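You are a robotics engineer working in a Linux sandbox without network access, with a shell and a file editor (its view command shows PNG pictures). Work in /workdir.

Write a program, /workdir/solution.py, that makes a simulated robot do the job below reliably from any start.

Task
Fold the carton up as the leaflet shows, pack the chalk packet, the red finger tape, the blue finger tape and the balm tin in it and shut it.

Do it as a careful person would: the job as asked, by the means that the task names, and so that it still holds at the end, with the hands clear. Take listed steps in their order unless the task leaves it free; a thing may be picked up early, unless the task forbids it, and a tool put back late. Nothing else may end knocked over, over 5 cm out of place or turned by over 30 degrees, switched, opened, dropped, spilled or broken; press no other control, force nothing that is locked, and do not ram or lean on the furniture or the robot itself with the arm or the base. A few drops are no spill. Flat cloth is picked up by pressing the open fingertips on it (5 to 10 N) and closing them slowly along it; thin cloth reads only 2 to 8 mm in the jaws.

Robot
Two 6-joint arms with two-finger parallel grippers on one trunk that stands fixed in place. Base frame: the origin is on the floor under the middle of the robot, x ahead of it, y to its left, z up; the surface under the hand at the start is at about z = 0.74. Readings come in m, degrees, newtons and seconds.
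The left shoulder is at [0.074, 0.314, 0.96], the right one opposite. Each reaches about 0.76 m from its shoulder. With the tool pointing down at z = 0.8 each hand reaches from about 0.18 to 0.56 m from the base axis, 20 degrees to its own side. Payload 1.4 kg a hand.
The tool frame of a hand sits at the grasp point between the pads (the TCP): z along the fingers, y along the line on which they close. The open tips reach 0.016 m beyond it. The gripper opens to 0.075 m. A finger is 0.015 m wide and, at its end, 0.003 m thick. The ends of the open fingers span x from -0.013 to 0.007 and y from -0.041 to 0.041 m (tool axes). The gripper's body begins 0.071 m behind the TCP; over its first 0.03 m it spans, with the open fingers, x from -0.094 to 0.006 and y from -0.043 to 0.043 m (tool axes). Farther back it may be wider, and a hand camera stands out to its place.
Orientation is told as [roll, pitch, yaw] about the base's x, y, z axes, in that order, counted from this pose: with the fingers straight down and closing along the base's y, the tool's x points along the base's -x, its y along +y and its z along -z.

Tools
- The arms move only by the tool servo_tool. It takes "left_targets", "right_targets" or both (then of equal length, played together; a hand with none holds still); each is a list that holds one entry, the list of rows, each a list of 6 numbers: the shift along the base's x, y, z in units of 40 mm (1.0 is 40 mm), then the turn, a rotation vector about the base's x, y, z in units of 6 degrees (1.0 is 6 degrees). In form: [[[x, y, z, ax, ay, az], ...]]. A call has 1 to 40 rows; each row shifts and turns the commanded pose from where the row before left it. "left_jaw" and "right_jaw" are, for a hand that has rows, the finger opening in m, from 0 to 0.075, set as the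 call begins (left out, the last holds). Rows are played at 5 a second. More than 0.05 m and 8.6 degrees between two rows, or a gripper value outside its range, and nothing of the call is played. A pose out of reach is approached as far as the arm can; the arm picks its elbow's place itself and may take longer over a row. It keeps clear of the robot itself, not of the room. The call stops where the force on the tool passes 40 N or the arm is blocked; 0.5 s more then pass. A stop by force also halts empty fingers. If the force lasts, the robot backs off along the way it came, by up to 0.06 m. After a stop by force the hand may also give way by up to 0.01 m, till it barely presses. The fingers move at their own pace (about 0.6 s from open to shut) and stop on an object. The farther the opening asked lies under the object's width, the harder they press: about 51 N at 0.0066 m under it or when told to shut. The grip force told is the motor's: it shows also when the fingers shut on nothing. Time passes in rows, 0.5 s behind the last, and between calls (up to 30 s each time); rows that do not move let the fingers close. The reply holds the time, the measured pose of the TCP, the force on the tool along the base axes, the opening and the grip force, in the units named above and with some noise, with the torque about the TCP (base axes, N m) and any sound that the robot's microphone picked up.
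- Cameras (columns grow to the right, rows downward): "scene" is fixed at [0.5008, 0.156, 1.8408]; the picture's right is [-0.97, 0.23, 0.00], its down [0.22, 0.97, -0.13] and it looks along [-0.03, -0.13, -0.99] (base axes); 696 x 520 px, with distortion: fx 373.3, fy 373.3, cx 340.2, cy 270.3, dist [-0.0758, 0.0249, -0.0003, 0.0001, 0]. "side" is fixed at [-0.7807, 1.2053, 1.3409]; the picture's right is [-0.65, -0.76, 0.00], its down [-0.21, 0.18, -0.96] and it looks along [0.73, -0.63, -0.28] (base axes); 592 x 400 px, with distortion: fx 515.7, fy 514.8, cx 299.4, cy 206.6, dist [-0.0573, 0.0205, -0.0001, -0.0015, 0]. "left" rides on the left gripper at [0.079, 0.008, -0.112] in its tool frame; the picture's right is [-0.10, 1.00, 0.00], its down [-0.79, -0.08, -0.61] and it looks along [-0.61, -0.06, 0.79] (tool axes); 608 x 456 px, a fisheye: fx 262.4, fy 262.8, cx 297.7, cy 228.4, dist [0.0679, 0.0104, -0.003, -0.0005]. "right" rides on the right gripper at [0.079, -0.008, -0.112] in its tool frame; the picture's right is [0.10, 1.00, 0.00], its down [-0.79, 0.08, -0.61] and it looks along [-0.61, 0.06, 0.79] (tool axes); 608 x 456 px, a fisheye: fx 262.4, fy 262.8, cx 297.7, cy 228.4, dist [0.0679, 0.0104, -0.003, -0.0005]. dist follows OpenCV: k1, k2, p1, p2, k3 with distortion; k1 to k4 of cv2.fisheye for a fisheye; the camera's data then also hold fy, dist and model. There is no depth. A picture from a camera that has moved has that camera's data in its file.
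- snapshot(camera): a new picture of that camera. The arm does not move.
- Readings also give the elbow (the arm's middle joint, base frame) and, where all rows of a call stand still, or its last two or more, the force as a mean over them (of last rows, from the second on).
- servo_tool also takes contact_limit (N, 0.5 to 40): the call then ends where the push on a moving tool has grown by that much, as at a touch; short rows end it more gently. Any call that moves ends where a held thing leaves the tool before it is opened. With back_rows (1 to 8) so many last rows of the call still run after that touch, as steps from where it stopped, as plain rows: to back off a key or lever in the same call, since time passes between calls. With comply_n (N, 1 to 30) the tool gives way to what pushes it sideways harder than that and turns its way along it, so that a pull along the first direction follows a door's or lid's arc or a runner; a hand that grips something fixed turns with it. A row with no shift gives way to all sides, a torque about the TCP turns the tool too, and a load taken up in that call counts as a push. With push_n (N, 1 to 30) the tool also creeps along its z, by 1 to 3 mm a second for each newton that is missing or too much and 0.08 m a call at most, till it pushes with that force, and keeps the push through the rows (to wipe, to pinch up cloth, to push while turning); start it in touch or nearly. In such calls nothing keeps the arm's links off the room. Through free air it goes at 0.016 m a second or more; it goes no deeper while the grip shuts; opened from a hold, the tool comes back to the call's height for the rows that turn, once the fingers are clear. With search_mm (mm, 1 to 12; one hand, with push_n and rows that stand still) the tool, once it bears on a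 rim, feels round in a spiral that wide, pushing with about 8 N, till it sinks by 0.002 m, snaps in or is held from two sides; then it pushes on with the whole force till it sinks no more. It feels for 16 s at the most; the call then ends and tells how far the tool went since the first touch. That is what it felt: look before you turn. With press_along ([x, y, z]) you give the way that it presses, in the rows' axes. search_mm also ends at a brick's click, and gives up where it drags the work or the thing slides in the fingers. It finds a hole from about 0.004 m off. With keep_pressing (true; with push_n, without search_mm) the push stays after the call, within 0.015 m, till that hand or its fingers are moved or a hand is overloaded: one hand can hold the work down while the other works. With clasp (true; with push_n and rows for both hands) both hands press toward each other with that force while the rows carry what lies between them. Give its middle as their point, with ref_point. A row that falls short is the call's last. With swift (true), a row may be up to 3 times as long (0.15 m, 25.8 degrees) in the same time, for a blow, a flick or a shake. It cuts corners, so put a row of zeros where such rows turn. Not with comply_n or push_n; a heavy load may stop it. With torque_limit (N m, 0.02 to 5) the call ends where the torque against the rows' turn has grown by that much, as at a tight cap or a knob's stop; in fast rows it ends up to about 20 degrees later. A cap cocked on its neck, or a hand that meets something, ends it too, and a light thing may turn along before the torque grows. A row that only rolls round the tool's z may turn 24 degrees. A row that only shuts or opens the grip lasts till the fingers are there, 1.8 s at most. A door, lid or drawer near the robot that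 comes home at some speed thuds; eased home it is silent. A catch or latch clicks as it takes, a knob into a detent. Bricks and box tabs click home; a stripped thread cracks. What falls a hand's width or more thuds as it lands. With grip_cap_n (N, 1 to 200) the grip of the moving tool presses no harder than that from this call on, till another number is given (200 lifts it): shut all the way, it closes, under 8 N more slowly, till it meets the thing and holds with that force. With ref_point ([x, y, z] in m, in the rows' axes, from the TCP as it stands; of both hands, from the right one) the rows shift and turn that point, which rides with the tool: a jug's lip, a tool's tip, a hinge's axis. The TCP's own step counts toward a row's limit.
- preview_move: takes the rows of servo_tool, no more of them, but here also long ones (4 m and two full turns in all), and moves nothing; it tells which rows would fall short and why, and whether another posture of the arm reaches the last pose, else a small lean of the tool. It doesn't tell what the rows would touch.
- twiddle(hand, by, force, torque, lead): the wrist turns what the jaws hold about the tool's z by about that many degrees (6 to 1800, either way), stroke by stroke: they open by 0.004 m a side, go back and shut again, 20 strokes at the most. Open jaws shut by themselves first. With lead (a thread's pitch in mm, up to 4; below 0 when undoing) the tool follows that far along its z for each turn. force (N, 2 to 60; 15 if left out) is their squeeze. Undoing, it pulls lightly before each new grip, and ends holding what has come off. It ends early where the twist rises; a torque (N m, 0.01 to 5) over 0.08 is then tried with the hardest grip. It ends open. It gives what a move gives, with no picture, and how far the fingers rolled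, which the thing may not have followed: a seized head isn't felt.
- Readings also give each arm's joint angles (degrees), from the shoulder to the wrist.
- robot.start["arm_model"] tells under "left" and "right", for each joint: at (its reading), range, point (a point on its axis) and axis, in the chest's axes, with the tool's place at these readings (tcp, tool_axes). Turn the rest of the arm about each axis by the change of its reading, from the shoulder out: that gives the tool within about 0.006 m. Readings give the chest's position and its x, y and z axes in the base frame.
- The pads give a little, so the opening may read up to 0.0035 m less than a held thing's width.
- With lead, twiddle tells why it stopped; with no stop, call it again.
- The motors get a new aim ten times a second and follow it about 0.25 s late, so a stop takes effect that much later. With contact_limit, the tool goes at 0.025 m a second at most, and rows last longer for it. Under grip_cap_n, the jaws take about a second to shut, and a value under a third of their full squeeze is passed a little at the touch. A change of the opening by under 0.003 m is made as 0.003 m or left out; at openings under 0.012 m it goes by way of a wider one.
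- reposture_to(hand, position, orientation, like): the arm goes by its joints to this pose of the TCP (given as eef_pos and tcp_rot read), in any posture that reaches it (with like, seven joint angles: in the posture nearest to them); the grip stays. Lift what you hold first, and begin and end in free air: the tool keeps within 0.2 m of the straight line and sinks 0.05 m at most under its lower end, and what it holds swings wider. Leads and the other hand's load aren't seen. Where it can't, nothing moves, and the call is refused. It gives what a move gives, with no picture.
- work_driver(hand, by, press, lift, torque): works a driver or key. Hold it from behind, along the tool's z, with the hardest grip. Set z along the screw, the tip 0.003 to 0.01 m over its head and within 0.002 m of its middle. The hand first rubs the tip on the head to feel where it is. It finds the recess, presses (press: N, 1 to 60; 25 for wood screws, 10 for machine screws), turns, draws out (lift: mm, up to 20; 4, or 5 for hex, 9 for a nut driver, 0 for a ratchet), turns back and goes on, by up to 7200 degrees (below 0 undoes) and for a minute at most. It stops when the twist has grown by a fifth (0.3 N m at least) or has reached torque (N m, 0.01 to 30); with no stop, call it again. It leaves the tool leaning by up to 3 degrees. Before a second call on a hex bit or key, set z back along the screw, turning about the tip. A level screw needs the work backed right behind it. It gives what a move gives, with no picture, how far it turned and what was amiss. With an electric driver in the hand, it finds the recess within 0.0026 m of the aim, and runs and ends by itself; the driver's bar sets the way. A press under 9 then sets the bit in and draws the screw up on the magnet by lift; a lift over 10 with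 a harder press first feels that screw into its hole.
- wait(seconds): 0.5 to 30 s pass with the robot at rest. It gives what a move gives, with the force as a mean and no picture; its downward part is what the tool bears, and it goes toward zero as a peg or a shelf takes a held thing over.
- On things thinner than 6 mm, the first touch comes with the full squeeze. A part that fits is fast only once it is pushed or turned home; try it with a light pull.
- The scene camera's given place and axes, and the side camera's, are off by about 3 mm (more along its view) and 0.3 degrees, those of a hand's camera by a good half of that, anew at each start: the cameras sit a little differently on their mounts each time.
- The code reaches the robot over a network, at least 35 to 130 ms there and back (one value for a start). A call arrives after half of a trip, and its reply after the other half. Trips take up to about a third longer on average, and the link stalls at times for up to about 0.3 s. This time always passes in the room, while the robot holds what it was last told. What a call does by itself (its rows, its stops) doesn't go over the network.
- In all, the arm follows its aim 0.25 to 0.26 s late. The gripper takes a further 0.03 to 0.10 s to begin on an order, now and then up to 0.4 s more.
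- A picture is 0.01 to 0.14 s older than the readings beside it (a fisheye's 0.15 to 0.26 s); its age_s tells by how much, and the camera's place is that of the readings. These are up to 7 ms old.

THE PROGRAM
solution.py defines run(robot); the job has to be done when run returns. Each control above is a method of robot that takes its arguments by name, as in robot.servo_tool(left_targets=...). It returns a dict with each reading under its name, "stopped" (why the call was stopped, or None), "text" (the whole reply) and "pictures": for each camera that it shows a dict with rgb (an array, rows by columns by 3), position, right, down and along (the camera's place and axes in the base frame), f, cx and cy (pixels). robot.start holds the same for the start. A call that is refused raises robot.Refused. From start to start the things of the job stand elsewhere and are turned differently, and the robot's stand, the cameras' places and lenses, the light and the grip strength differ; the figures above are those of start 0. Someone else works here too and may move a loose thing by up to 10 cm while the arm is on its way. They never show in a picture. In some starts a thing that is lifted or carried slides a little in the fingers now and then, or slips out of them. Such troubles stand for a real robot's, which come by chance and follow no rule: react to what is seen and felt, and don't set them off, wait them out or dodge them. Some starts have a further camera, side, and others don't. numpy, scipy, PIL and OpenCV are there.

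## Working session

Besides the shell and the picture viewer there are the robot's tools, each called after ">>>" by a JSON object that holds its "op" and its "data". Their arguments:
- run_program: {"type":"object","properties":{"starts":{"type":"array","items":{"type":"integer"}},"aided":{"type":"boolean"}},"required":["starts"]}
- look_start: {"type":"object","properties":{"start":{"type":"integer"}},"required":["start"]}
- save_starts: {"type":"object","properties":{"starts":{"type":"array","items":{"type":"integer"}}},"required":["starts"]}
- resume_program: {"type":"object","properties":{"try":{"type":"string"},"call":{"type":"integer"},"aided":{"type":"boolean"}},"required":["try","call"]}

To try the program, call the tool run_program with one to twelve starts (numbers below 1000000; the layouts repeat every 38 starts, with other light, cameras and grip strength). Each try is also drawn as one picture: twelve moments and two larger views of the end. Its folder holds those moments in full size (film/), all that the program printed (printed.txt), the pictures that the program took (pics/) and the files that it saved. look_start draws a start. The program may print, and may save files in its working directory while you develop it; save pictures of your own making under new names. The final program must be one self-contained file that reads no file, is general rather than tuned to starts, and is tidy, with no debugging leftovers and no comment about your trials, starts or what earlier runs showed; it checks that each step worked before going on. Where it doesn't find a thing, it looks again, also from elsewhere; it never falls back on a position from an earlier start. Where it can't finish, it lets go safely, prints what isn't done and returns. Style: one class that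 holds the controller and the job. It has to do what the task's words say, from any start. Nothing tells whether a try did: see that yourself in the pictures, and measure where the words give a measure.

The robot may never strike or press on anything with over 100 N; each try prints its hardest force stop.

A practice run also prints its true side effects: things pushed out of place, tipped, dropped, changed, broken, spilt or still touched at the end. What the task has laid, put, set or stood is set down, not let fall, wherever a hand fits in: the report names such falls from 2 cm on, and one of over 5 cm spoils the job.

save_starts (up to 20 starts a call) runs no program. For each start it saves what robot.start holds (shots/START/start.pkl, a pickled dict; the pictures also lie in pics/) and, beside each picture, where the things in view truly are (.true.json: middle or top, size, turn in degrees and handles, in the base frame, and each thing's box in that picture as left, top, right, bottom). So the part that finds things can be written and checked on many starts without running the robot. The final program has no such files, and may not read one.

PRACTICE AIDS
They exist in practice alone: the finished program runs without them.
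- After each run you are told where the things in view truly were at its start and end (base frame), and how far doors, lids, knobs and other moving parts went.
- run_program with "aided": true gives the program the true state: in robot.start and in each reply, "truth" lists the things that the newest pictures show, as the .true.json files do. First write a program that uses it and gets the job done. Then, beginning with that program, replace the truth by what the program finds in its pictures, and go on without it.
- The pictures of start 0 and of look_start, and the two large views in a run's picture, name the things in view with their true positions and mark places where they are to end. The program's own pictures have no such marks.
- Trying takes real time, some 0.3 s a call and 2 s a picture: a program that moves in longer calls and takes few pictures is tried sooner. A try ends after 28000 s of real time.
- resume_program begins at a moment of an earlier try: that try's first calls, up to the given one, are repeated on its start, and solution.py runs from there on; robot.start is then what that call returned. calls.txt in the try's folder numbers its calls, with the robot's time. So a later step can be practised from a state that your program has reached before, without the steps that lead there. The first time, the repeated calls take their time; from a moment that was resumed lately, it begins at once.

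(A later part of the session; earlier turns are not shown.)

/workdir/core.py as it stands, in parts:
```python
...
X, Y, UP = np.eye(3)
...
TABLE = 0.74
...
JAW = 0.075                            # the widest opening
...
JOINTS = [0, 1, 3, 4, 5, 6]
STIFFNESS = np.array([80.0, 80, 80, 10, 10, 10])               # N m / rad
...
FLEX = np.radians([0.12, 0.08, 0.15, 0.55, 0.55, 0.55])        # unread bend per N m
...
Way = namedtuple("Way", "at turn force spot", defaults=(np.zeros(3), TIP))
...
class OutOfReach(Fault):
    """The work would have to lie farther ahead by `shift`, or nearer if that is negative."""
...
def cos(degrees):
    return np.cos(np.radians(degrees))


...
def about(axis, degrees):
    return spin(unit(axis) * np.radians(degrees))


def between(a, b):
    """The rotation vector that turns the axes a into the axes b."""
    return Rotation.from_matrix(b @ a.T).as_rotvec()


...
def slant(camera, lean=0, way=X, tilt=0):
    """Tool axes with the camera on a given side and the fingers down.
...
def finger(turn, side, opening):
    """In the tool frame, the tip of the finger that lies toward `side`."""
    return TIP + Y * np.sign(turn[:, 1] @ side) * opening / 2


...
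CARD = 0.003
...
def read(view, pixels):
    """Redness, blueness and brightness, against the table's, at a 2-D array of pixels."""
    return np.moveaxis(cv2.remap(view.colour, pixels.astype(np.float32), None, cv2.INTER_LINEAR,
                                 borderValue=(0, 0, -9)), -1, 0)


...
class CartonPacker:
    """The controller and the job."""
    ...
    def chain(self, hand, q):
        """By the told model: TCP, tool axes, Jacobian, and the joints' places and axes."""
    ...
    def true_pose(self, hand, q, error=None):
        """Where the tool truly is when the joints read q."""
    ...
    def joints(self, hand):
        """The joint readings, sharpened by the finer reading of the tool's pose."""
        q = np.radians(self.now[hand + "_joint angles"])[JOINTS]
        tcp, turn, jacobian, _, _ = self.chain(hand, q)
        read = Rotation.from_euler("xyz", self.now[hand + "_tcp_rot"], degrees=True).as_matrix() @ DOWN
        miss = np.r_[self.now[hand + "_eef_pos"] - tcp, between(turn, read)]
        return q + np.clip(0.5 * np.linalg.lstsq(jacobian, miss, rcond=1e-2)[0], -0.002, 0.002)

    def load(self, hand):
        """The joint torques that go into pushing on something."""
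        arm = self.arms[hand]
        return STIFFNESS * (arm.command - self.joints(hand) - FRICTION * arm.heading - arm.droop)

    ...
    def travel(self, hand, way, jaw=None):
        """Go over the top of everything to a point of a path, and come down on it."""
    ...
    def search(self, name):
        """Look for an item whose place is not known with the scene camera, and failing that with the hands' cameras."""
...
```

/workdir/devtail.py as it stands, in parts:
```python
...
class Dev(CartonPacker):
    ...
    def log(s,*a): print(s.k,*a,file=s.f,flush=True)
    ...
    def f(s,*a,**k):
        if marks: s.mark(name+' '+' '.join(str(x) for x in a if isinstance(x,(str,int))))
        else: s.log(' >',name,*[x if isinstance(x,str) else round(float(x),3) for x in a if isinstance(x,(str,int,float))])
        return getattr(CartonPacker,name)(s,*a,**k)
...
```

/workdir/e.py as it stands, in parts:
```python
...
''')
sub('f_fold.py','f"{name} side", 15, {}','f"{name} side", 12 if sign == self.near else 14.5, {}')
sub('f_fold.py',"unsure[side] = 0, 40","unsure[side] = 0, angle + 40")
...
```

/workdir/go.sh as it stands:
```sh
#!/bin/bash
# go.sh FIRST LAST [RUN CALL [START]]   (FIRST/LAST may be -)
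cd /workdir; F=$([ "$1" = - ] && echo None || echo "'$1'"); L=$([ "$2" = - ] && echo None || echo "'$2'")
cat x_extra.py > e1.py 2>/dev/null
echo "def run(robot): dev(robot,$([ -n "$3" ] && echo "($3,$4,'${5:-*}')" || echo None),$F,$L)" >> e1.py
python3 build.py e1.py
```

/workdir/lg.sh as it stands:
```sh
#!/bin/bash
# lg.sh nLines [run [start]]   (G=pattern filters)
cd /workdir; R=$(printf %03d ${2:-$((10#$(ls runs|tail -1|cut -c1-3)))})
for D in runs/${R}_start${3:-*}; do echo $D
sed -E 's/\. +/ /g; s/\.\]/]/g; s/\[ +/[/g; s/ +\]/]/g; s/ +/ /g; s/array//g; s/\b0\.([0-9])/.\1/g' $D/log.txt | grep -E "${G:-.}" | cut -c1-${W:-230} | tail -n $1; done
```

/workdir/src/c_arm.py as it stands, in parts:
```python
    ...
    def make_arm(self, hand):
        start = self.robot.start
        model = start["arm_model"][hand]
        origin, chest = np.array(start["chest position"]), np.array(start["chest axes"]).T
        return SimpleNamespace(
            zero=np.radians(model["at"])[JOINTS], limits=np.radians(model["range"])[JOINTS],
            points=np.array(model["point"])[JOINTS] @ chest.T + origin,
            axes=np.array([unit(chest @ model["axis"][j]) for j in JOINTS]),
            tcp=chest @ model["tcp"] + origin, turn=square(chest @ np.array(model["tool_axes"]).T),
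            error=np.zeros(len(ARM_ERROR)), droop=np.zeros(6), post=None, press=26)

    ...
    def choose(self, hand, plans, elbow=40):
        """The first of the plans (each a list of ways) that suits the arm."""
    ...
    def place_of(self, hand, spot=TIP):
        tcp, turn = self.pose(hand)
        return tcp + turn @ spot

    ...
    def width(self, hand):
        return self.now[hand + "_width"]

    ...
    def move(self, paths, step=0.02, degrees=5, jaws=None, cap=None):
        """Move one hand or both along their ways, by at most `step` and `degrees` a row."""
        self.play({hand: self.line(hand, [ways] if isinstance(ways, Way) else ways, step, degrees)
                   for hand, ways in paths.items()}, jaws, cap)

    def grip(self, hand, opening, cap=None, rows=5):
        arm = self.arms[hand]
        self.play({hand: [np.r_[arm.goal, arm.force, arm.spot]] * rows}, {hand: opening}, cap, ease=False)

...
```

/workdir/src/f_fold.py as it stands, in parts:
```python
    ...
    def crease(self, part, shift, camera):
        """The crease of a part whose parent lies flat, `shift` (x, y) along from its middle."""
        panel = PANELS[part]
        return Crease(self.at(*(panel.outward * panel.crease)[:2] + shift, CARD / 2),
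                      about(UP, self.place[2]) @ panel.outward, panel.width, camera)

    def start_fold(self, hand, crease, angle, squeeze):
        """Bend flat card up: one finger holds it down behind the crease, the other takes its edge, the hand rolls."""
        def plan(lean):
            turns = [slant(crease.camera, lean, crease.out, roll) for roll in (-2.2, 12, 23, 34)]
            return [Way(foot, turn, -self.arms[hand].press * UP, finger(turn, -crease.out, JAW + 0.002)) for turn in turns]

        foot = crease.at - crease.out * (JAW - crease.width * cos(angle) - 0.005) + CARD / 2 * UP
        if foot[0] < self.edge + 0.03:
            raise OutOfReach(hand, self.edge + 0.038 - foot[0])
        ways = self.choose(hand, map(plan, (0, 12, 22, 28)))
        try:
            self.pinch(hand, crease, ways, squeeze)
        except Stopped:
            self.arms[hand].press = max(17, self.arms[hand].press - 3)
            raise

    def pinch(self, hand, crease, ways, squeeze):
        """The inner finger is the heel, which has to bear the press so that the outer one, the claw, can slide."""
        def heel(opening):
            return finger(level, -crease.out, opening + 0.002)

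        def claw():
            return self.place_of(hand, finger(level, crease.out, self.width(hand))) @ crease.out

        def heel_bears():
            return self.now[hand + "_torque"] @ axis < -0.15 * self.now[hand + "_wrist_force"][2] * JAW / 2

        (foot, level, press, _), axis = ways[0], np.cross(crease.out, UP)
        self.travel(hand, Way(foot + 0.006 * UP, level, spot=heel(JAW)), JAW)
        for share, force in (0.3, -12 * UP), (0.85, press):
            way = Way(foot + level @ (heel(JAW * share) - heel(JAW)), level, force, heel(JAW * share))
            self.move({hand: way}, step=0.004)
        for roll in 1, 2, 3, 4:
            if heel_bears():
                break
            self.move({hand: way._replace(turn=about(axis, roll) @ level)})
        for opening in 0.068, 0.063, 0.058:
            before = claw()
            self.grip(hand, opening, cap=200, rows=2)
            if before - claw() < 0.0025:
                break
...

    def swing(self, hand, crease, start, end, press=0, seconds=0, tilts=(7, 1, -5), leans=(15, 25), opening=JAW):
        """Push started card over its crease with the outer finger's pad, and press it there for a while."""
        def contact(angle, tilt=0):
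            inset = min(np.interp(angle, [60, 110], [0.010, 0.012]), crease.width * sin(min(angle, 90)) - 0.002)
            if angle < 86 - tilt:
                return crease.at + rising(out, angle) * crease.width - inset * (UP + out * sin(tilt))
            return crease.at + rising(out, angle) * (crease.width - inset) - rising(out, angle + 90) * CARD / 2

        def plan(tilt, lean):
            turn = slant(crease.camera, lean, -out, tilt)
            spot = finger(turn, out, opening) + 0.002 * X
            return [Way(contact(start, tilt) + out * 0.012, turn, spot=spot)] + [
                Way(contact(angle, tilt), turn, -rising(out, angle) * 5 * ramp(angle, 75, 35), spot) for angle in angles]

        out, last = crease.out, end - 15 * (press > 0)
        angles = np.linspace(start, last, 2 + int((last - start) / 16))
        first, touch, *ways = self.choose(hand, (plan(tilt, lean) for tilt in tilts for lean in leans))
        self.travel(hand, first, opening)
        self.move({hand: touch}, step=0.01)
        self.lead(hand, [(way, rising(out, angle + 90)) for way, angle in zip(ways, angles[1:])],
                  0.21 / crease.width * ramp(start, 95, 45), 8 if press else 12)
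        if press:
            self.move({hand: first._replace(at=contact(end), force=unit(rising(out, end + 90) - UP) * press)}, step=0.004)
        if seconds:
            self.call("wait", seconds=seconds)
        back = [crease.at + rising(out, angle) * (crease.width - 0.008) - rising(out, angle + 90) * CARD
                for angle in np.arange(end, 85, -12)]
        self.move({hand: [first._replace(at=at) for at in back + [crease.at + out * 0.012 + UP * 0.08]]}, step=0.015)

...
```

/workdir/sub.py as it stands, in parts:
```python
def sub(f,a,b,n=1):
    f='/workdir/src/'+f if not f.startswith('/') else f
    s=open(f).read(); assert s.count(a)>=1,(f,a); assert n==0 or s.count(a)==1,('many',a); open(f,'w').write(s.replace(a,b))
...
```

```bash
cd /workdir; W=330 ./lg.sh 30
```

```text
runs/100_start60
997 !! STOP stopped in row 1 (right hand): the arm was blocked (hand on something outside); the commanded pose is now the measured one
997 ST 16 heel F=14 dp=[-14 -1 -39] dr=[.2 2.8 1.2] dpt=[-22 21 -28] drt=[3 -7.2 -.7] dq=[.2 4.2 2.2 -4 -1.6 -.8] [1.4, 1.1, 14.6] [-.13, .81, -.07]
1012 !! STOP stopped in row 1 (right hand): the arm was blocked (hand on something outside); the commanded pose is now the measured one
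1012 ST 16 heel lat F=14 dp=[-32 -7 -44] dr=[-.3 6.8 .2] dpt=[-42 14 -34] drt=[2.1 -2.7 -1.7] dq=[0 4.5 2.7 -.9 -2.8 .2] [3.3, 2.0, 15.6] [-.12, .81, -.08]
1049 OK claw F=30 dp=[-69 -15 -55] dr=[.5 15 .2] dpt=[-84 8 -52] drt=[3.4 6.8 -1.8] dq=[-.1 7.5 4.5 .6 -8.3 -.3] [1.2, .6, 28.2] [-.18, -.75, -.05]
1085 OK closed F=30 dp=[-50 -16 -66] dr=[-0 10.7 .5] dpt=[-63 6 -60] drt=[2.8 1.9 -1.6] dq=[-.7 7.9 4.1 -2.6 -5.3 -.7] [1.0, 2.3, 29.8] [-.23, .36, -.1]
1108 !! STOP stopped in row 1 (right hand): the arm was blocked (hand on something outside); the commanded pose is now the measured one
1108 ST 22 heel 55 F=20 dp=[-22 -9 -51] dr=[-.2 4.7 .2] dpt=[-31 12 -42] drt=[2.6 -4.9 -1.8] dq=[-.6 5.7 2.8 -4.3 -2.1 -.4] [.4, 2.0, 21.0] [-.21, .91, -.12]
1110 #### end t=1190 real=96
1111 truth {'rw': 0, 'rbe': 84, 'rfe': 90, 'l': 0, 'rs': 90, 'bw': 0, 'fw': 89, 'wt': 90, 'f': 0, 'iw': 90, 'lw': 0, 'lbe': 87, 'ls': 89, 'lfe': 90}
```

```bash
cd /workdir; cat > tq.py <<'EOF'
import sys,glob,re,numpy as np
for d in sorted(glob.glob('runs/'+sys.argv[1])):
    T=[t for t in re.split(r'\n(?=\d+ [a-z_]+ )',open(d+'/texts.txt').read()) if 'eef_pos' in t]
    g=lambda t,h,n:np.array(eval(re.search(h+'_'+n+r': (.*)',t)[1]))
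    cal=dict(re.findall(r'calibrated (\w+) True \[(.*?)\]',open(d+'/log.txt').read()))
    for h in 'left','right':
        R=[]
        for t in T:
            q=g(t,h,'joint angles'); p=g(t,h,'eef_pos')[:2]-[.074,.314 if h=='left' else -.314]; p/=np.linalg.norm(p); ax=np.r_[-p[1],p[0],0]
            tq=g(t,h,'torque'); R.append((int(t.split()[0]),tq@ax,tq@np.r_[p,0],np.linalg.norm(tq),g(t,h,'wrist_force')[2]))
        R=np.array(R); f=lambda r:f"{int(r[0])}:{r[1]:.2f},{r[2]:.2f}|{r[3]:.2f}/{r[4]:.0f}"
        st=[t.split()[0] for t in T if f'({h} hand): the arm was blocked (' in t]
        print(d[14:],h[0],' '.join(cal.get(h,'').split()[3:5]),'max',f(R[R[:,1].argmax()]),'min',f(R[R[:,1].argmin()]),'side',f(R[abs(R[:,2]).argmax()]),st)
EOF
python3 tq.py "099_*"
```

```text
39 l 0.3 1. max 368:1.12,-0.45|1.21/30 min 499:-0.69,0.72|1.01/30 side 866:-0.22,-1.00|1.03/31 []
39 r -2.8 -1.2 max 999:0.92,0.42|1.02/27 min 1086:-1.05,-0.43|1.14/32 side 1171:-0.51,1.05|1.17/31 []
40 l 1.8 0.8 max 330:1.19,-0.50|1.29/30 min 466:-0.62,0.76|0.98/27 side 789:-0.44,-1.18|1.26/29 []
40 r -3.7 -2.8 max 974:0.82,0.48|0.95/31 min 1073:-1.07,-0.44|1.16/28 side 1157:-0.52,0.90|1.03/27 ['1053']
41 l 2.8 -0.2 max 406:1.22,-0.56|1.34/30 min 657:-0.56,0.78|0.96/28 side 979:-0.26,-0.98|1.02/25 []
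41 r -3.3 -1.1 max 1178:0.93,0.37|1.00/27 min 1303:-1.01,-0.42|1.09/27 side 1383:-0.34,0.90|0.96/24 ['1263', '1283']
44 l -4. -1.2 max 338:0.92,-0.54|1.07/32 min 494:-0.90,0.69|1.13/26 side 862:-0.52,-1.11|1.23/27 ['467']
44 r 0.8 1.1 max 997:0.94,0.37|1.01/30 min 1078:-0.88,-0.54|1.03/31 side 1157:-0.30,0.82|0.88/28 []
45 l 0.3 -1. max 356:1.09,-0.53|1.21/30 min 523:-0.77,0.72|1.05/28 side 918:-0.55,-1.13|1.25/5 []
45 r -2.8 -0.1 max 1023:0.92,0.47|1.03/32 min 1108:-1.05,-0.58|1.20/30 side 1185:-0.43,0.94|1.04/29 []
49 l -1.2 -1.4 max 373:0.93,-0.50|1.06/32 min 567:-0.91,0.84|1.24/30 side 919:-0.39,-0.87|0.95/28 []
49 r -0.7 2. max 1159:1.10,0.27|1.13/30 min 1285:-1.07,-0.57|1.21/29 side 1389:-0.19,0.99|1.01/28 []
50 l -5.5 0.1 max 357:0.81,-0.54|0.98/29 min 761:-0.90,0.63|1.10/25 side 1129:-0.33,-0.72|0.80/21 ['690', '710']
50 r -1. 2.1 max 1259:1.09,0.30|1.13/31 min 1340:-1.10,-0.69|1.30/32 side 1423:-0.38,0.92|1.00/29 []
57 l 0.4 -0.6 max 408:1.15,-0.57|1.28/31 min 572:-0.73,0.65|0.98/28 side 971:-0.16,-1.02|1.04/30 []
57 r -2.6 1.1 max 1139:1.16,0.35|1.21/32 min 1271:-1.13,-0.66|1.31/31 side 1395:-0.11,0.88|0.89/28 []
60 l 1.7 0.4 max 355:1.15,-0.49|1.25/31 min 531:-0.61,0.77|0.98/28 side 839:-0.13,-0.91|0.93/30 []
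60 r 10.4 -2.6 max 1127:1.00,0.28|1.04/18 min 206:-0.26,0.01|0.27/0 side 1202:0.77,0.31|0.84/18 ['999', '1019', '1039', '1059', '1080', '1153']
64 l 1.3 1.8 max 414:1.12,-0.46|1.21/30 min 522:-0.69,0.77|1.03/29 side 824:-0.32,-1.02|1.07/26 []
64 r -1.7 -0.9 max 988:1.02,0.50|1.13/31 min 1075:-0.95,-0.58|1.11/30 side 1152:-0.37,0.95|1.03/29 []
```

```bash
cd /workdir; python3 build.py >/dev/null; cat build.py; cat > tq.py <<'EOF'
import sys,glob,re,pickle,numpy as np
from core import *
out=[]
for d in sorted(glob.glob('runs/'+sys.argv[1])):
    T={int(t.split()[0]):t for t in re.split(r'\n(?=\d+ [a-z_]+ )',open(d+'/texts.txt').read())}
    L=open(d+'/log.txt').read().split('\n'); stage=''
    g=lambda t,h,n:np.array(eval(re.search(h+'_'+n+r': (.*)',t)[1]))
    c=CartonPacker.__new__(CartonPacker); c.__dict__.update(pickle.load(open(sorted(glob.glob(d+'/st_*'))[0],'rb'))); P=dict(left=26,right=26)
    for i,l in enumerate(L):
        w=l.split()
        if len(w)>2 and w[1]=='####' and w[2]!='bring': stage=w[2][-5:]+' '+(w[3] if '=' not in w[3] else '')
        if len(w)>2 and w[2]=='start_fold':
            k=int(w[0]); h=w[3]; nx=next(x for x in L[i+1:] if x.split()[1] in('le','ri','!!')); e=int(nx.split()[0])
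            ts=[T[j] for j in range(k+1,e+1) if j in T and 'eef_pos' in T[j] and g(T[j],h,'wrist_force')[2]>9 and g(T[j],h,'eef_pos')[2]<.79]
            if not ts: continue
            q=np.radians(g(ts[0],h,'joint angles'))[JOINTS]; tcp,R,J,_,_=c.chain(h,q); Rt=c.true_pose(h,q)[1]; off=np.degrees(between(R,Rt))
            n=c.near; rob=-X; lid=Y*(1 if c.back=='left' else -1)
            o={'_side':rob*n*int(stage.split()[-1]) if 'side' in stage else 0,'_wing':rob*n*int(stage.split()[-1]) if 'wing' in stage else 0,'front':-lid,'_flap':lid}[stage.split()[0]]
            tau=np.cross(-o*.0385,UP*P[h]); u=np.degrees(J[3:]@((J[3:].T@tau)*(1/STIFFNESS+FLEX)))
            out.append((np.linalg.norm(off+u),f"{d[14:]} {stage} {h[0]} P={P[h]} off={off.round(1)} u={u.round(1)} {'BLOCK' if 'blocked' in nx else 'F40' if 'STOP' in nx else ''}"))
            if 'STOP' in nx: P[h]=max(17,P[h]-3)
for a,b in sorted(out,reverse=True)[:48]: print(f'{a:.1f}',b)
EOF
python3 tq.py "099_*"
```

```text
# python3 build.py [experiment file]  -> solution.py (with dev tail when an experiment is given)
import sys,glob
s=''
for f in sorted(glob.glob('/workdir/src/*.py')):
    t=open(f).read().strip('\n')
    s+=('' if not s else '\n\n' if t.startswith('    ') else '\n\n\n')+t
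s+='\n'
open('/workdir/core.py','w').write(s)
if len(sys.argv)>1: s+='\n\n'+open('/workdir/devtail.py').read()+'\n'+open(sys.argv[1]).read()
open('/workdir/solution.py','w').write(s)
compile(s,'solution.py','exec')
18.5 60 _wing -1 r P=26 off=[-2.3 10.5  1.7] u=[-0.6  7.6  0.1] BLOCK
17.6 60 _wing -1 r P=23 off=[-2.3 10.5  1.7] u=[-0.6  6.8  0.1] BLOCK
16.7 60 _wing -1 r P=20 off=[-2.3 10.5  1.7] u=[-0.5  5.9  0.1] BLOCK
15.9 60 _wing -1 r P=17 off=[-2.3 10.5  1.7] u=[-0.4  5.   0.1] BLOCK
15.9 60 _wing -1 r P=17 off=[-2.3 10.5  1.7] u=[-0.4  5.   0.1] BLOCK
15.9 60 _wing -1 r P=17 off=[-2.3 10.5  1.7] u=[-0.4  5.   0.1] 
15.8 60 _wing -1 r P=17 off=[-2.3 10.5  1.7] u=[-0.4  5.   0.1] 
15.8 60 _wing -1 r P=17 off=[-2.4 10.4  1.7] u=[-0.4  5.   0.1] BLOCK
15.8 60 _wing -1 r P=17 off=[-2.5 10.4  1.7] u=[-0.4  5.   0.1] 
15.7 60 _wing -1 r P=17 off=[-2.7 10.3  1.7] u=[-0.4  5.   0.1] 
12.4 57 _side -1 l P=26 off=[0.7 1.9 6.6] u=[0.7 7.8 1. ] 
12.4 57 _side -1 l P=26 off=[0.7 1.9 6.6] u=[0.7 7.8 1. ] 
11.6 50 _side 1 l P=23 off=[-3.  -4.5 -0.4] u=[-0.8 -6.5 -0.5] BLOCK
11.4 41 _wing 1 r P=26 off=[ 3.  -3.2 -1.2] u=[ 0.8 -7.4 -0.2] BLOCK
11.3 50 _wing 1 r P=26 off=[-0.6 -3.1 -4.1] u=[ 0.8 -7.4  0. ] 
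11.0 41 _side -1 l P=26 off=[1.5 2.6 1.7] u=[0.7 7.9 1. ] F40
10.8 50 _side 1 l P=20 off=[-3.  -4.5 -0.4] u=[-0.7 -5.6 -0.4] BLOCK
10.6 40 _wing 1 r P=26 off=[ 4.1 -2.   1.4] u=[ 0.8 -7.4 -0.3] BLOCK
10.6 39 _wing 1 r P=26 off=[ 2.8 -2.4 -1.6] u=[ 0.8 -7.4 -0.2] 
10.6 41 _wing 1 r P=23 off=[ 3.  -3.2 -1.2] u=[ 0.7 -6.6 -0.2] BLOCK
10.4 45 _wing 1 r P=26 off=[ 1.7 -2.6  1.9] u=[ 0.8 -7.4 -0.1] 
10.2 44 _side 1 l P=26 off=[-4.  -1.9 -1.7] u=[-0.8 -7.   0.2] BLOCK
10.2 41 _side -1 l P=23 off=[1.5 2.6 1.7] u=[0.6 7.  0.9] 
10.1 41 _side -1 l P=23 off=[1.5 2.6 1.7] u=[0.6 7.  0.9] 
10.0 49 _wing 1 r P=26 off=[-1.  -2.4  1.2] u=[ 0.7 -7.5  0.1] 
10.0 50 _side 1 l P=17 off=[-2.9 -4.6 -0.4] u=[-0.6 -4.8 -0.4] 
10.0 57 _wing 1 r P=26 off=[-0.5 -1.9 -3.1] u=[ 0.7 -7.9  1. ] 
10.0 50 _side 1 l P=17 off=[-3.  -4.5 -0.4] u=[-0.6 -4.8 -0.4] F40
9.9 40 _wing 1 r P=23 off=[ 4.1 -2.   1.4] u=[ 0.7 -6.5 -0.3] 
9.7 41 _wing 1 r P=20 off=[ 3.  -3.2 -1.2] u=[ 0.6 -5.7 -0.2] 
9.6 40 _flap  r P=23 off=[ 2.9 -4.   1.4] u=[ 5.6 -0.2 -0. ] 
9.5 44 _side 1 l P=23 off=[-4.  -1.8 -1.7] u=[-0.7 -6.2  0.2] 
9.5 40 _side -1 l P=26 off=[2.2 1.  0.2] u=[0.7 7.9 1.1] 
9.4 40 _side -1 l P=26 off=[2.2 1.  0.1] u=[0.7 7.9 1.1] 
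9.2 57 front  l P=26 off=[0.  0.6 6.7] u=[-6.4 -0.4 -0.1] 
9.2 41 _side -1 l P=23 off=[1.7 2.1 1.8] u=[0.7 6.6 0.1] 
9.2 57 front  l P=26 off=[0.  0.6 6.7] u=[-6.4 -0.4 -0.1] 
9.1 44 front  l P=23 off=[-2.2 -4.  -1.7] u=[-5.7 -0.4 -0. ] 
9.1 44 front  l P=23 off=[-2.1 -4.  -1.7] u=[-5.7 -0.4 -0. ] 
9.0 64 _wing 1 r P=26 off=[ 1.4 -1.3 -0.3] u=[ 0.8 -7.4 -0.2] 
8.8 64 _side 1 l P=26 off=[ 2.7 -0.9 -3.4] u=[-0.8 -7.  -0. ] 
8.7 39 _flap  r P=26 off=[ 1.4 -3.4 -1.7] u=[ 6.3 -0.2  0. ] 
8.5 64 _side -1 l P=26 off=[ 2.4 -0.3 -3.2] u=[0.8 8.  1.2] 
8.5 49 _side 1 l P=26 off=[-1.3 -0.7 -1.3] u=[-0.8 -7.4 -0.5] 
8.5 64 _side -1 l P=26 off=[ 2.4 -0.3 -3.2] u=[0.8 7.9 1.2] 
8.5 60 _side -1 l P=26 off=[ 1.2  0.3 -2.4] u=[0.7 7.9 1.1] 
8.5 60 _side -1 l P=26 off=[ 1.2  0.2 -2.4] u=[0.7 7.9 1.1] 
8.4 49 _side 1 l P=26 off=[-1.3 -0.6 -1.3] u=[-0.8 -7.3 -0.4] 
```

```bash
cd /workdir; cat > tq.py <<'EOF'
# per pinch: true roll (deg) and claw/heel travel by readings
import sys,glob,re,pickle,numpy as np
from core import *
for d in sorted(glob.glob('runs/'+sys.argv[1])):
    T={int(t.split()[0]):t for t in re.split(r'\n(?=\d+ [a-z_]+ )',open(d+'/texts.txt').read())}
    L=open(d+'/log.txt').read().split('\n'); stage=''
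    g=lambda t,h,n:np.array(eval(re.search(h+'_'+n+r': (.*)',t)[1]))
    c=CartonPacker.__new__(CartonPacker); c.__dict__.update(pickle.load(open(sorted(glob.glob(d+'/st_*'))[0],'rb')))
    for i,l in enumerate(L):
        w=l.split()
        if len(w)>2 and w[1]=='####' and w[2]!='bring': stage=w[2][-5:]+' '+(w[3] if '=' not in w[3] else '')
        if len(w)>2 and w[2]=='start_fold' and re.search(sys.argv[2],stage) and float(w[4])<3:
            k=int(w[0]); h=w[3]; nx=next(x for x in L[i+1:] if x.split()[1] in('le','ri','!!')); e=int(nx.split()[0])
            ts=[T[j] for j in range(k+1,e+1) if j in T and 'eef_pos' in T[j] and g(T[j],h,'wrist_force')[2]>9 and g(T[j],h,'eef_pos')[2]<.79]
            if len(ts)<3: continue
            n=c.near; lid=Y*(1 if c.back=='left' else -1); s=stage.split()
            o=-X*n*int(s[1]) if len(s)>1 else lid*(1 if 'flap' in s[0] else -1); O=[]
            for t in ts:
                c.now={h+'_'+x:g(t,h,x) for x in('joint angles','eef_pos','tcp_rot')}; q=c.joints(h); J=c.chain(h,q)[2]
                tau=-J.T@np.r_[g(t,h,'wrist_force'),g(t,h,'torque')]; p,R=c.true_pose(h,q-FLEX*tau); wd=g(t,h,'width')
                roll=np.degrees(np.arcsin(R[:,2]@o)); cl=p+R@finger(R,o,wd); he=p+R@finger(R,-o,wd)
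                if not O: c0,h0=cl@o,he@o
                O.append(f"{roll:.1f}"+(f"({(cl@o-c0)*1e3:.0f},{(he@o-h0)*1e3:.0f})" if wd<.073 else ''))
                if roll>5: break
            r=re.findall(r'\b(?:[lr][sw]|iw|f)=(-?\d+/?-?\d*)',nx)
            print(d[14:],stage,*O,'->',*r[:1] or [nx[:12]])
EOF
python3 tq.py "099_*" side; python3 tq.py "099_*" "wing -1|front"
```

```text
39 _side -1 -0.6 -1.4 -1.7(-7,-3) -1.6(-6,-2) 11.7(-24,1) -> 2/2
39 _side -1 -0.9 -1.3 -1.9(-7,-2) -1.1(-6,3) -1.6(-8,1) 13.0(-6,6) -> 25/21
39 _side 1 -2.6 -2.5 -2.4(-1,5) -2.8(-5,5) -2.8(-5,5) 12.9(-5,9) -> 13/14
40 _side -1 -0.5 -1.1 -1.3(-7,-2) -1.3(-9,-0) -1.3(-9,-0) 12.4(-8,4) -> 9/9
40 _side 1 -2.6 -2.8 -2.8(-4,1) -2.6(-4,5) -2.8(-5,4) 11.4(-7,4) -> 17/19
41 _side -1 -1.1 -0.4 -0.5(-1,4) -> 408 !! STOP 
41 _side -1 -0.9 -0.6 -0.9(-5,2) -0.8(-6,4) -0.6(-5,5) 12.5(-8,4) -> 4/4
41 _side 1 -2.7 -3.1 -3.8(-8,-1) -4.1(-10,-1) -4.0(-9,-0) 11.5(-10,1) -> 29/22
44 _side -1 -1.5 -2.2 -3.2(-12,-6) -2.9(-12,-4) -3.2(-13,-5) 12.2(-8,3) -> 10/9
44 _side 1 -2.5 -2.2 -2.5(-3,2) -> 467 !! STOP 
44 _side 1 -2.4 -2.2 -2.6(-3,3) -2.3(-4,5) -2.5(-5,5) 11.9(-5,6) -> 26/21
45 _side -1 -0.9 -1.3 -2.0(-9,-3) -1.6(-8,0) -1.3(-7,1) 12.6(-8,3) -> 12/14
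45 _side 1 -2.6 -2.5 -2.6(-3,2) -2.7(-4,4) -2.7(-4,4) 11.7(-6,4) -> 19/21
49 _side -1 -0.4 -1.7 -1.8(-10,-4) -1.4(-10,-1) 12.4(-10,3) -> 4/5
49 _side 1 -3.1 -3.4 -4.0(-7,0) -4.2(-8,0) -4.3(-8,0) 10.9(-9,2) -> 8/8
50 _side -1 -1.4 -1.8 -0.6 -1.5(-9,-3) -0.7(-6,2) -0.5(-5,3) 10.5(-30,2) -> 0/0
50 _side -1 -1.7 -2.4 -0.6 -1.3(-5,-1) -0.4(-4,5) -0.6(-5,3) 9.6(-36,2) -> 0/0
50 _side -1 -1.3 -2.3 -0.6 -0.7(-5,1) -0.5(-7,2) -0.7(-7,2) 10.5(-33,2) -> 0/0
50 _side -1 -1.6 -2.1 -0.2 -1.3(-8,-1) -0.9(-8,2) -0.8(-7,2) 10.7(-28,4) -> 0/0
50 _side -1 -1.3 -2.2 -0.5 -0.8(-6,1) -0.7(-7,1) -0.7(-7,1) 9.7(-39,1) -> 0/0
50 _side -1 -1.7 -2.2 -0.4 -1.2(-6,0) -0.8(-6,3) -0.9(-6,3) 9.9(-35,4) -> 0/0
50 _side -1 -1.7 -2.0 -0.7 -0.8(-4,3) -1.1(-6,1) -1.2(-7,1) 10.9(-24,4) -> 0/0
50 _side -1 -1.2 -2.1 -0.6 -1.0(-8,-1) -1.0(-8,-0) -1.0(-9,-1) 12.8(-10,7) -> 541 !! STOP 
50 _side 1 -2.9 -3.1 -3.8(-7,-0) -3.8(-7,2) -4.0(-9,1) 13.0(-7,5) -> 739 !! STOP 
57 _side -1 -0.7 -0.9 -1.2(-6,0) -1.2(-8,1) -1.0(-10,6) -0.7(-9,7) 12.8(-9,9) -> 12/15
57 _side 1 -3.3 -2.9 -3.7(-5,2) -3.5(-4,4) -3.5(-4,4) 10.8(-8,3) -> 27/20
60 _side -1 -0.6 -0.9 -1.6(-9,-3) -1.9(-11,-3) -2.0(-12,-4) 12.9(-9,2) -> 12/13
60 _side 1 -2.6 -2.6 -2.7(-3,3) -3.1(-6,3) -2.9(-7,6) -2.8(-7,7) 11.5(-7,9) -> 17/19
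64 _side -1 -1.2 -1.6 -1.6(-6,0) -1.3(-6,3) -2.2(-11,-2) 12.1(-11,1) -> 7/7
64 _side 1 -2.5 -2.7 -2.5(-3,3) -2.6(-4,5) -2.6(-4,5) 11.9(-6,6) -> 19/20
39 front  -2.2 -2.3 -2.6(-4,1) -2.6(-5,3) -2.6(-5,3) 12.1(-8,2) -> 12/8
39 _wing -1 -2.0 -1.9 -0.9 -0.9(-2,3) -0.7(-4,6) -0.4(-2,7) 13.0(-2,11) -> 23/25
40 front  -2.1 -2.2 -2.3(-2,1) -2.3(-2,1) 11.8(-5,0) -> 0/-1
40 front  -2.1 -2.1 -2.1 -2.1(-6,-1) -1.5(-6,3) -1.5(-6,3) 12.6(-7,4) -> 15/8
40 _wing -1 -1.4 -1.9 -2.2(-7,-2) -2.1(-8,0) -2.0(-7,1) 13.2(-4,8) -> 25/26
41 front  -2.4 -2.3 -2.2 -2.3(-7,-1) -1.9(-7,2) -1.9(-7,2) 12.6(-8,5) -> 11/4
41 _wing -1 -1.9 -1.6 -0.3 -0.8(-2,2) -0.5(-4,6) -0.3(-3,7) 12.2(-5,7) -> 24/25
44 front  -2.2 -2.0 -2.1 -2.3(-6,-1) -1.8(-6,2) -1.7(-5,3) 12.3(-7,3) -> 16/6
44 _wing -1 -1.0 -1.2 -1.3(-4,0) -1.5(-5,-0) 13.3(-4,4) -> 27/28
45 front  -2.2 -2.4 -2.6(-4,1) -2.6(-5,4) -2.7(-5,4) 11.9(-7,4) -> 14/8
45 _wing -1 -1.2 -1.5 -1.8(-6,-2) -1.9(-9,-1) -1.9(-9,-1) 13.4(-6,6) -> 25/26
49 front  -2.0 -2.0 -2.2(-4,1) -2.5(-5,3) -2.4(-5,3) 11.8(-8,3) -> 946 !! FAULT
49 _wing -1 -0.8 -1.8 -1.9(-8,-2) -1.9(-9,-0) -1.7(-9,-0) 13.0(-7,5) -> 24/26
50 front  -2.1 -1.9 -1.8 -1.8(-6,-1) -1.5(-7,1) -1.5(-7,2) 11.9(-8,3) -> 14/1
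50 _wing -1 -1.5 -2.1 -2.3(-7,-1) -2.4(-8,-0) -2.2(-7,0) 13.4(-4,7) -> 25/27
57 front  -2.4 -2.3 -2.4(-3,2) -2.6(-4,4) -2.5(-3,4) 11.8(-6,4) -> 14/6
57 _wing -1 -1.5 -0.9 -1.9(-6,-0) -1.9(-7,0) -2.0(-8,-0) 12.8(-5,5) -> 24/27
60 front  -2.2 -2.4 -2.4(-3,2) -2.6(-5,3) -2.6(-5,4) 11.7(-8,3) -> 14/6
60 _wing -1 -1.8 -1.2 -1.8(-3,2) -1.0(-2,9) -1.0(-2,8) 12.3(-10,10) -> 6/6
64 front  -2.2 -2.3 -2.1 -2.0(-7,-1) -1.8(-8,2) -1.8(-8,2) 12.0(-9,3) -> 16/9
64 _wing -1 -1.1 -1.9 -2.2(-8,-3) -2.0(-9,-0) -1.9(-8,0) 13.7(-5,6) -> 25/27
```

```bash
cd /workdir; cat sub.py; cp src/f_fold.py old/f_fold_099.py; cat > ed.py <<'EOF'
from sub import *
between('f_fold.py','    def start_fold(self','    def swing(self','''    def start_fold(self, hand, crease, angle, squeeze):
        """Bend flat card up: one finger holds it down behind the crease, the other takes its edge, the hand rolls."""
        def plan(lean):
            turns = [slant(crease.camera, lean, crease.out, roll) for roll in (-2.2, 12, 23, 34)]
            return [Way(foot, turn, -25 * UP, finger(turn, -crease.out, JAW + 0.002)) for turn in turns]

        foot = crease.at - crease.out * (JAW - crease.width * cos(angle) - 0.005) + CARD / 2 * UP
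        if foot[0] < self.edge + 0.03:
            raise OutOfReach(hand, self.edge + 0.038 - foot[0])
        ways = self.choose(hand, map(plan, (0, 12, 22, 28)))
        try:
            self.pinch(hand, crease, ways, squeeze)
        except Stopped:     # an arm that hangs askew counts as blocked when it rests hard on one finger
            self.arms[hand].press = max(13, self.arms[hand].press - 6)
            raise

    def pinch(self, hand, crease, ways, squeeze):
        """The inner finger is the heel, which has to bear the press so that the outer one, the claw, can slide."""
        def heel(opening):
            return finger(level, -crease.out, opening + 0.002)

        def claw():
            return self.place_of(hand, finger(level, crease.out, self.width(hand))) @ crease.out

        def bear(force, share, roll=0):
            spot = heel(self.width(hand) * share)
            self.move({hand: Way(foot + level @ (spot - heel(self.width(hand))), about(axis, roll) @ level, force, spot)},
                      step=0.004)

        def heel_bears():
            return self.now[hand + "_torque"] @ axis < -0.15 * self.now[hand + "_wrist_force"][2] * JAW / 2

        (foot, level, press, _), axis = ways[0], np.cross(crease.out, UP)
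        self.travel(hand, Way(foot + 0.006 * UP, level, spot=heel(JAW)), JAW)
        bear(-12 * UP, 0.3)
        for roll in np.arange(0, 4, 0.6):
            bear(-self.arms[hand].press * UP, 0.85, roll)
            if heel_bears():
                break
        for opening in 0.068, 0.063, 0.058:
            before = claw()
            self.grip(hand, opening, cap=200, rows=2)
            if opening < 0.065 and before - claw() < 0.0025:
                break
        foot = np.r_[self.place_of(hand, heel(self.width(hand)))[:2], TABLE + CARD]
        bear(press, 0.2)
        self.grip(hand, 0.035, cap=squeeze, rows=2)
        self.move({hand: [Way(foot, way.turn, press - 3 * crease.out, heel(self.width(hand) - closing))
                          for way, closing in zip(ways[1:], (0.002, 0.005, 0.009))]}, degrees=2, jaws={hand: 0.035})
        last = ways[-1].turn
        self.move({hand: Way(foot, last, -5 * UP, heel(self.width(hand)))}, jaws={hand: JAW}, cap=200)
        self.move({hand: [Way(foot + UP * z, turn, spot=heel(JAW)) for z, turn in ((0.004, last), (0.06, ways[1].turn))]})

''')
sub('c_arm.py','press=26','press=25')
EOF
python3 ed.py; : > x_extra.py; ./go.sh w1 flap 99 983 60
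```

```text
def sub(f,a,b,n=1):
    f='/workdir/src/'+f if not f.startswith('/') else f
    s=open(f).read(); assert s.count(a)>=1,(f,a); assert n==0 or s.count(a)==1,('many',a); open(f,'w').write(s.replace(a,b))
def between(f,a,b,new):
    f='/workdir/src/'+f if not f.startswith('/') else f
    s=open(f).read(); i=s.index(a); j=s.index(b,i+1) if b else len(s); open(f,'w').write(s[:i]+new+s[j:])
```

>>> {"op": "resume_program", "data": {"try": "runs/099_start60", "call": 983, "aided": true}}

```text
start 60: the program ran to its end; ended at 1371 s after 265 calls; force stops 0; side effects: kit box lid is still touched; picture: runs/101_start60/film.png
truly, at the start (base frame, m): carton middle [0.446, -0.018, 0.741], turned 168.0 degrees; chalk packet middle [0.374, 0.365, 0.752], turned 114.0 degrees; carton inside top [0.446, -0.02, 0.743], turned 168.0 degrees; finger tape middle [0.585, 0.295, 0.75], turned -139.0 degrees; finger tape middle [0.6, -0.279, 0.75], turned 64.0 degrees; balm tin middle [0.668, -0.381, 0.75], turned -23.0 degrees; carton right back ear middle [0.305, -0.095, 0.741], turned to 0.0 degrees (shut 90.0, open 0.0); carton right lid wing middle [0.293, -0.199, 0.741], turned to 0.0 degrees (shut 90.0, open 0.0); carton back wall middle [0.423, -0.122, 0.741], turned to -0.0 degrees (shut 90.0, open 0.0); carton lid middle [0.401, -0.22, 0.741], turned to 0.0 degrees (shut 90.0, open 0.0); carton right side middle [0.328, 0.008, 0.741], turned to 0.0 degrees (shut 90.0, open 0.0); carton right front ear middle [0.351, 0.113, 0.741], turned to -0.0 degrees (shut 90.0, open 0.0); carton lid flap middle [0.381, -0.315, 0.741], turned to 0.0 degrees (shut 90.0, open 0.0); carton left back ear middle [0.541, -0.147, 0.741], turned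 to 0.0 degrees (shut 90.0, open 0.0); carton left lid wing middle [0.509, -0.247, 0.741], turned to 0.0 degrees (shut 90.0, open 0.0); carton front wall middle [0.469, 0.086, 0.741], turned to -0.0 degrees (shut 90.0, open 0.0)
truly, at the end (base frame, m): carton middle [0.402, 0.058, 0.742], turned 179.0 degrees; chalk packet middle [0.374, 0.365, 0.752], turned 114.0 degrees; carton inside top [0.402, 0.057, 0.743], turned 179.0 degrees; finger tape middle [0.585, 0.295, 0.75], turned -139.0 degrees; finger tape middle [0.56, -0.403, 0.75], turned 51.0 degrees; balm tin middle [0.668, -0.381, 0.75], turned -23.0 degrees; carton lid middle [0.398, -0.149, 0.741], turned to 0.0 degrees (shut 90.0, open 0.0); carton back wall middle [0.4, -0.048, 0.741], turned to -0.0 degrees (shut 90.0, open 0.0); carton right lid wing middle [0.307, -0.15, 0.76], turned to 94.0 degrees (shut 90.0, open 0.0); carton left lid wing middle [0.488, -0.154, 0.76], turned to 94.7 degrees (shut 90.0, open 0.0); carton lid flap middle [0.396, -0.238, 0.757], turned to 51.6 degrees (shut 90.0, open 0.0); carton right back ear middle [0.331, -0.021, 0.766], turned to 84.1 degrees (shut 90.0, open 0.0); carton left back ear middle [0.469, -0.023, 0.766], turned to 86.5 degrees (shut 90.0, open 0.0); carton right side middle [0.305, 0.06, 0.766], turned to 90.0 degrees (shut 90.0, open 0.0); carton left side middle [0.498, 0.057, 0.766], turned to 89.2 degrees (shut 90.0, open 0.0); carton inner wall middle [0.403, 0.133, 0.766], turned to 89.6 degrees (shut 90.0, open 0.0)
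truly, parts that move: carton right back ear turns from 90 (shut) to 0 (open) degrees: 0 at the start, 0 to 84.2 on the way, 84.1 at the end; carton right lid wing turns from 90 (shut) to 0 (open) degrees: 0 at the start, 0 to 172 on the way, 94 at the end; carton back wall turns from 90 (shut) to 0 (open) degrees: -0 at the start, -0.1 to -0 on the way, -0 at the end; carton lid turns from 90 (shut) to 0 (open) degrees: 0 at the start, 0 to 0.1 on the way, 0 at the end; carton right side turns from 90 (shut) to 0 (open) degrees: 0 at the start, 0 to 90 on the way, 90 at the end; carton right front ear turns from 90 (shut) to 0 (open) degrees: -0 at the start, -0 to 89.6 on the way, 89.6 at the end; carton lid flap turns from 90 (shut) to 0 (open) degrees: 0 at the start, 0 to 102.3 on the way, 51.6 at the end; carton left back ear turns from 90 (shut) to 0 (open) degrees: 0 at the start, 0 to 86.6 on the way, 86.5 at the end
Trying again: stopped in row 8 (right hand): the arm was blocked (hand on something outside); the commanded pose is now the measured one
Trying again: stopped in row 6 (right hand): the arm was blocked (hand on something outside); the commanded pose is now the measured one
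Trying again: stopped in row 23 (right hand): the arm was blocked (hand on something outside); the commanded pose is now the measured one
```

```bash
cd /workdir; python3 sm.py 101; python3 pn.py "101_*"; grep -n "####" runs/099_start50/log.txt | head -8
```

```text
60:|w P <999 row 8 right : arm was blocked on something o> 0 P <1019 row 6 right : arm was blocked on something o> 0 P <1048 row 23 right : arm was blocked on something > 19 S 95|w P 22 S 96|fl P 24 S 52|end@1247
60 _wing -1 r 0.0 0.0/75 -> 999 !! STOP stopped in row 8 (
60 _wing -1 r 0.0 0.0/75 -> 1019 !! STOP stopped in row 6 
60 _wing -1 r 0.0 0.3/75 -0.0/75 -1.4/75 -1.5/69 -0.5/64 -0.8/64 -> 1048 !! STOP stopped in row 23
60 _wing 1 r 0.0 0.6/74 0.6/74 0.6/68 0.7/64 0.5/60 0.1/60 -0.0/60 0.1/51 -> 22/23
60 _flap  r 0.0 0.5/75 0.3/75 0.3/68 0.9/65 -0.1/65 0.3/65 0.1/54 -> 24/24
5:256 #### make_room  t=237 real=156
9:280 #### bring  t=261 real=171
13:339 #### fold_side -1 t=325 real=222
37:621 #### bring  t=677 real=496
41:674 #### fold_side 1 t=735 real=544
59:820 #### fold_ear right 1 t=918 real=676
65:874 #### fold_ear right -1 t=974 real=728
71:921 #### fold_ear left 1 t=1021 real=776
```

```bash
cd /workdir; ./go.sh far near 99 339 50
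```

```text
(no output)
```

>>> {"op": "resume_program", "data": {"try": "runs/099_start50", "call": 339, "aided": true}}

```text
start 50: the program ran to its end; ended at 941 s after 547 calls; force stops 0; side effects: none; picture: runs/102_start50/film.png
truly, at the start (base frame, m): carton middle [0.467, -0.074, 0.741], turned -180.0 degrees; chalk packet middle [0.639, 0.327, 0.752], turned 112.0 degrees; carton inside top [0.467, -0.076, 0.743], turned -180.0 degrees; finger tape middle [0.451, 0.277, 0.75], turned -55.0 degrees; finger tape middle [0.547, -0.457, 0.75], turned -54.0 degrees; balm tin middle [0.687, -0.338, 0.75], turned -24.0 degrees; carton right front ear middle [0.346, 0.033, 0.741], turned to -0.0 degrees (shut 90.0, open 0.0); carton inner wall middle [0.467, 0.087, 0.741], turned to -0.0 degrees (shut 90.0, open 0.0); carton wall top middle [0.467, 0.06, 0.741], turned to -0.0 degrees (shut 90.0, open 0.0); carton front wall middle [0.467, 0.032, 0.741], turned to -0.0 degrees (shut 90.0, open 0.0); carton right side middle [0.346, -0.074, 0.741], turned to 0.0 degrees (shut 90.0, open 0.0); carton right lid wing middle [0.356, -0.285, 0.741], turned to 0.0 degrees (shut 90.0, open 0.0); carton left front ear middle [0.588, 0.033, 0.741], turned to -0.0 degrees (shut 90.0, open 0.0); carton right back ear middle [0.346, -0.18, 0.741], turned to 0.0 degrees (shut 90.0, open 0.0); carton lid flap middle [0.467, -0.378, 0.741], turned to 0.0 degrees (shut 90.0, open 0.0); carton back wall middle [0.467, -0.18, 0.741], turned to -0.0 degrees (shut 90.0, open 0.0)
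truly, at the end (base frame, m): carton middle [0.431, 0.052, 0.742], turned 179.0 degrees; chalk packet middle [0.639, 0.327, 0.752], turned 112.0 degrees; carton inside top [0.431, 0.05, 0.743], turned 179.0 degrees; finger tape middle [0.444, 0.31, 0.75], turned -50.0 degrees; finger tape middle [0.547, -0.457, 0.75], turned -54.0 degrees; balm tin middle [0.687, -0.338, 0.75], turned -24.0 degrees; carton front wall middle [0.433, 0.158, 0.742], turned to 0.2 degrees (shut 90.0, open 0.0); carton wall top middle [0.434, 0.186, 0.742], turned to -0.0 degrees (shut 90.0, open 0.0); carton inner wall middle [0.434, 0.214, 0.742], turned to -0.0 degrees (shut 90.0, open 0.0); carton right front ear middle [0.312, 0.162, 0.742], turned to 0.0 degrees (shut 90.0, open 0.0); carton left front ear middle [0.538, 0.157, 0.766], turned to -13.4 degrees (shut 90.0, open 0.0); carton right side middle [0.31, 0.054, 0.742], turned to 1.0 degrees (shut 90.0, open 0.0); carton left side middle [0.529, 0.05, 0.766], turned to 86.9 degrees (shut 90.0, open 0.0); carton lid flap middle [0.425, -0.252, 0.742], turned to 0.1 degrees (shut 90.0, open 0.0); carton right lid wing middle [0.316, -0.156, 0.742], turned to 0.1 degrees (shut 90.0, open 0.0); carton back wall middle [0.429, -0.054, 0.741], turned to -0.0 degrees (shut 90.0, open 0.0)
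truly, parts that move: carton right front ear turns from 90 (shut) to 0 (open) degrees: -0 at the start, -0 to -0 on the way, 0 at the end; carton inner wall turns from 90 (shut) to 0 (open) degrees: -0 at the start, -0 to -0 on the way, -0 at the end; carton wall top turns from 90 (shut) to 0 (open) degrees: -0 at the start, -0 to -0 on the way, -0 at the end; carton front wall turns from 90 (shut) to 0 (open) degrees: -0 at the start, -0 to 0.3 on the way, 0.2 at the end; carton right side turns from 90 (shut) to 0 (open) degrees: 0 at the start, 0 to 3.6 on the way, 1 at the end; carton right lid wing turns from 90 (shut) to 0 (open) degrees: 0 at the start, 0 to 0.1 on the way, 0.1 at the end; carton left front ear turns from 90 (shut) to 0 (open) degrees: -0 at the start, -28 to -0 on the way, -13.4 at the end; carton right back ear turns from 90 (shut) to 0 (open) degrees: 0 at the start, 0 to 0 on the way, 0 at the end
Trying again: stopped in row 8 (left hand): the arm was blocked (hand on something outside); the commanded pose is now the measured one
Trying again: stopped in row 6 (left hand): the arm was blocked (hand on something outside); the commanded pose is now the measured one
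Trying again: stopped in row 7 (left hand): the arm was blocked (hand on something outside); the commanded pose is now the measured one
Trying again: stopped in row 7 (left hand): the arm was blocked (hand on something outside); the commanded pose is now the measured one
Trying again: stopped in row 7 (left hand): the arm was blocked (hand on something outside); the commanded pose is now the measured one
Trying again: stopped in row 7 (left hand): the arm was blocked (hand on something outside); the commanded pose is now the measured one
Trying again: stopped in row 7 (left hand): the arm was blocked (hand on something outside); the commanded pose is now the measured one
Trying again: stopped in row 7 (left hand): the arm was blocked (hand on something outside); the commanded pose is now the measured one
Trying again: stopped in row 7 (left hand): the arm was blocked (hand on something outside); the commanded pose is now the measured one
Trying again: stopped in row 7 (left hand): the arm was blocked (hand on something outside); the commanded pose is now the measured one
Trying again: stopped in row 7 (left hand): the arm was blocked (hand on something outside); the commanded pose is now the measured one
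Trying again: stopped in row 7 (left hand): the arm was blocked (hand on something outside); the commanded pose is now the measured one
```

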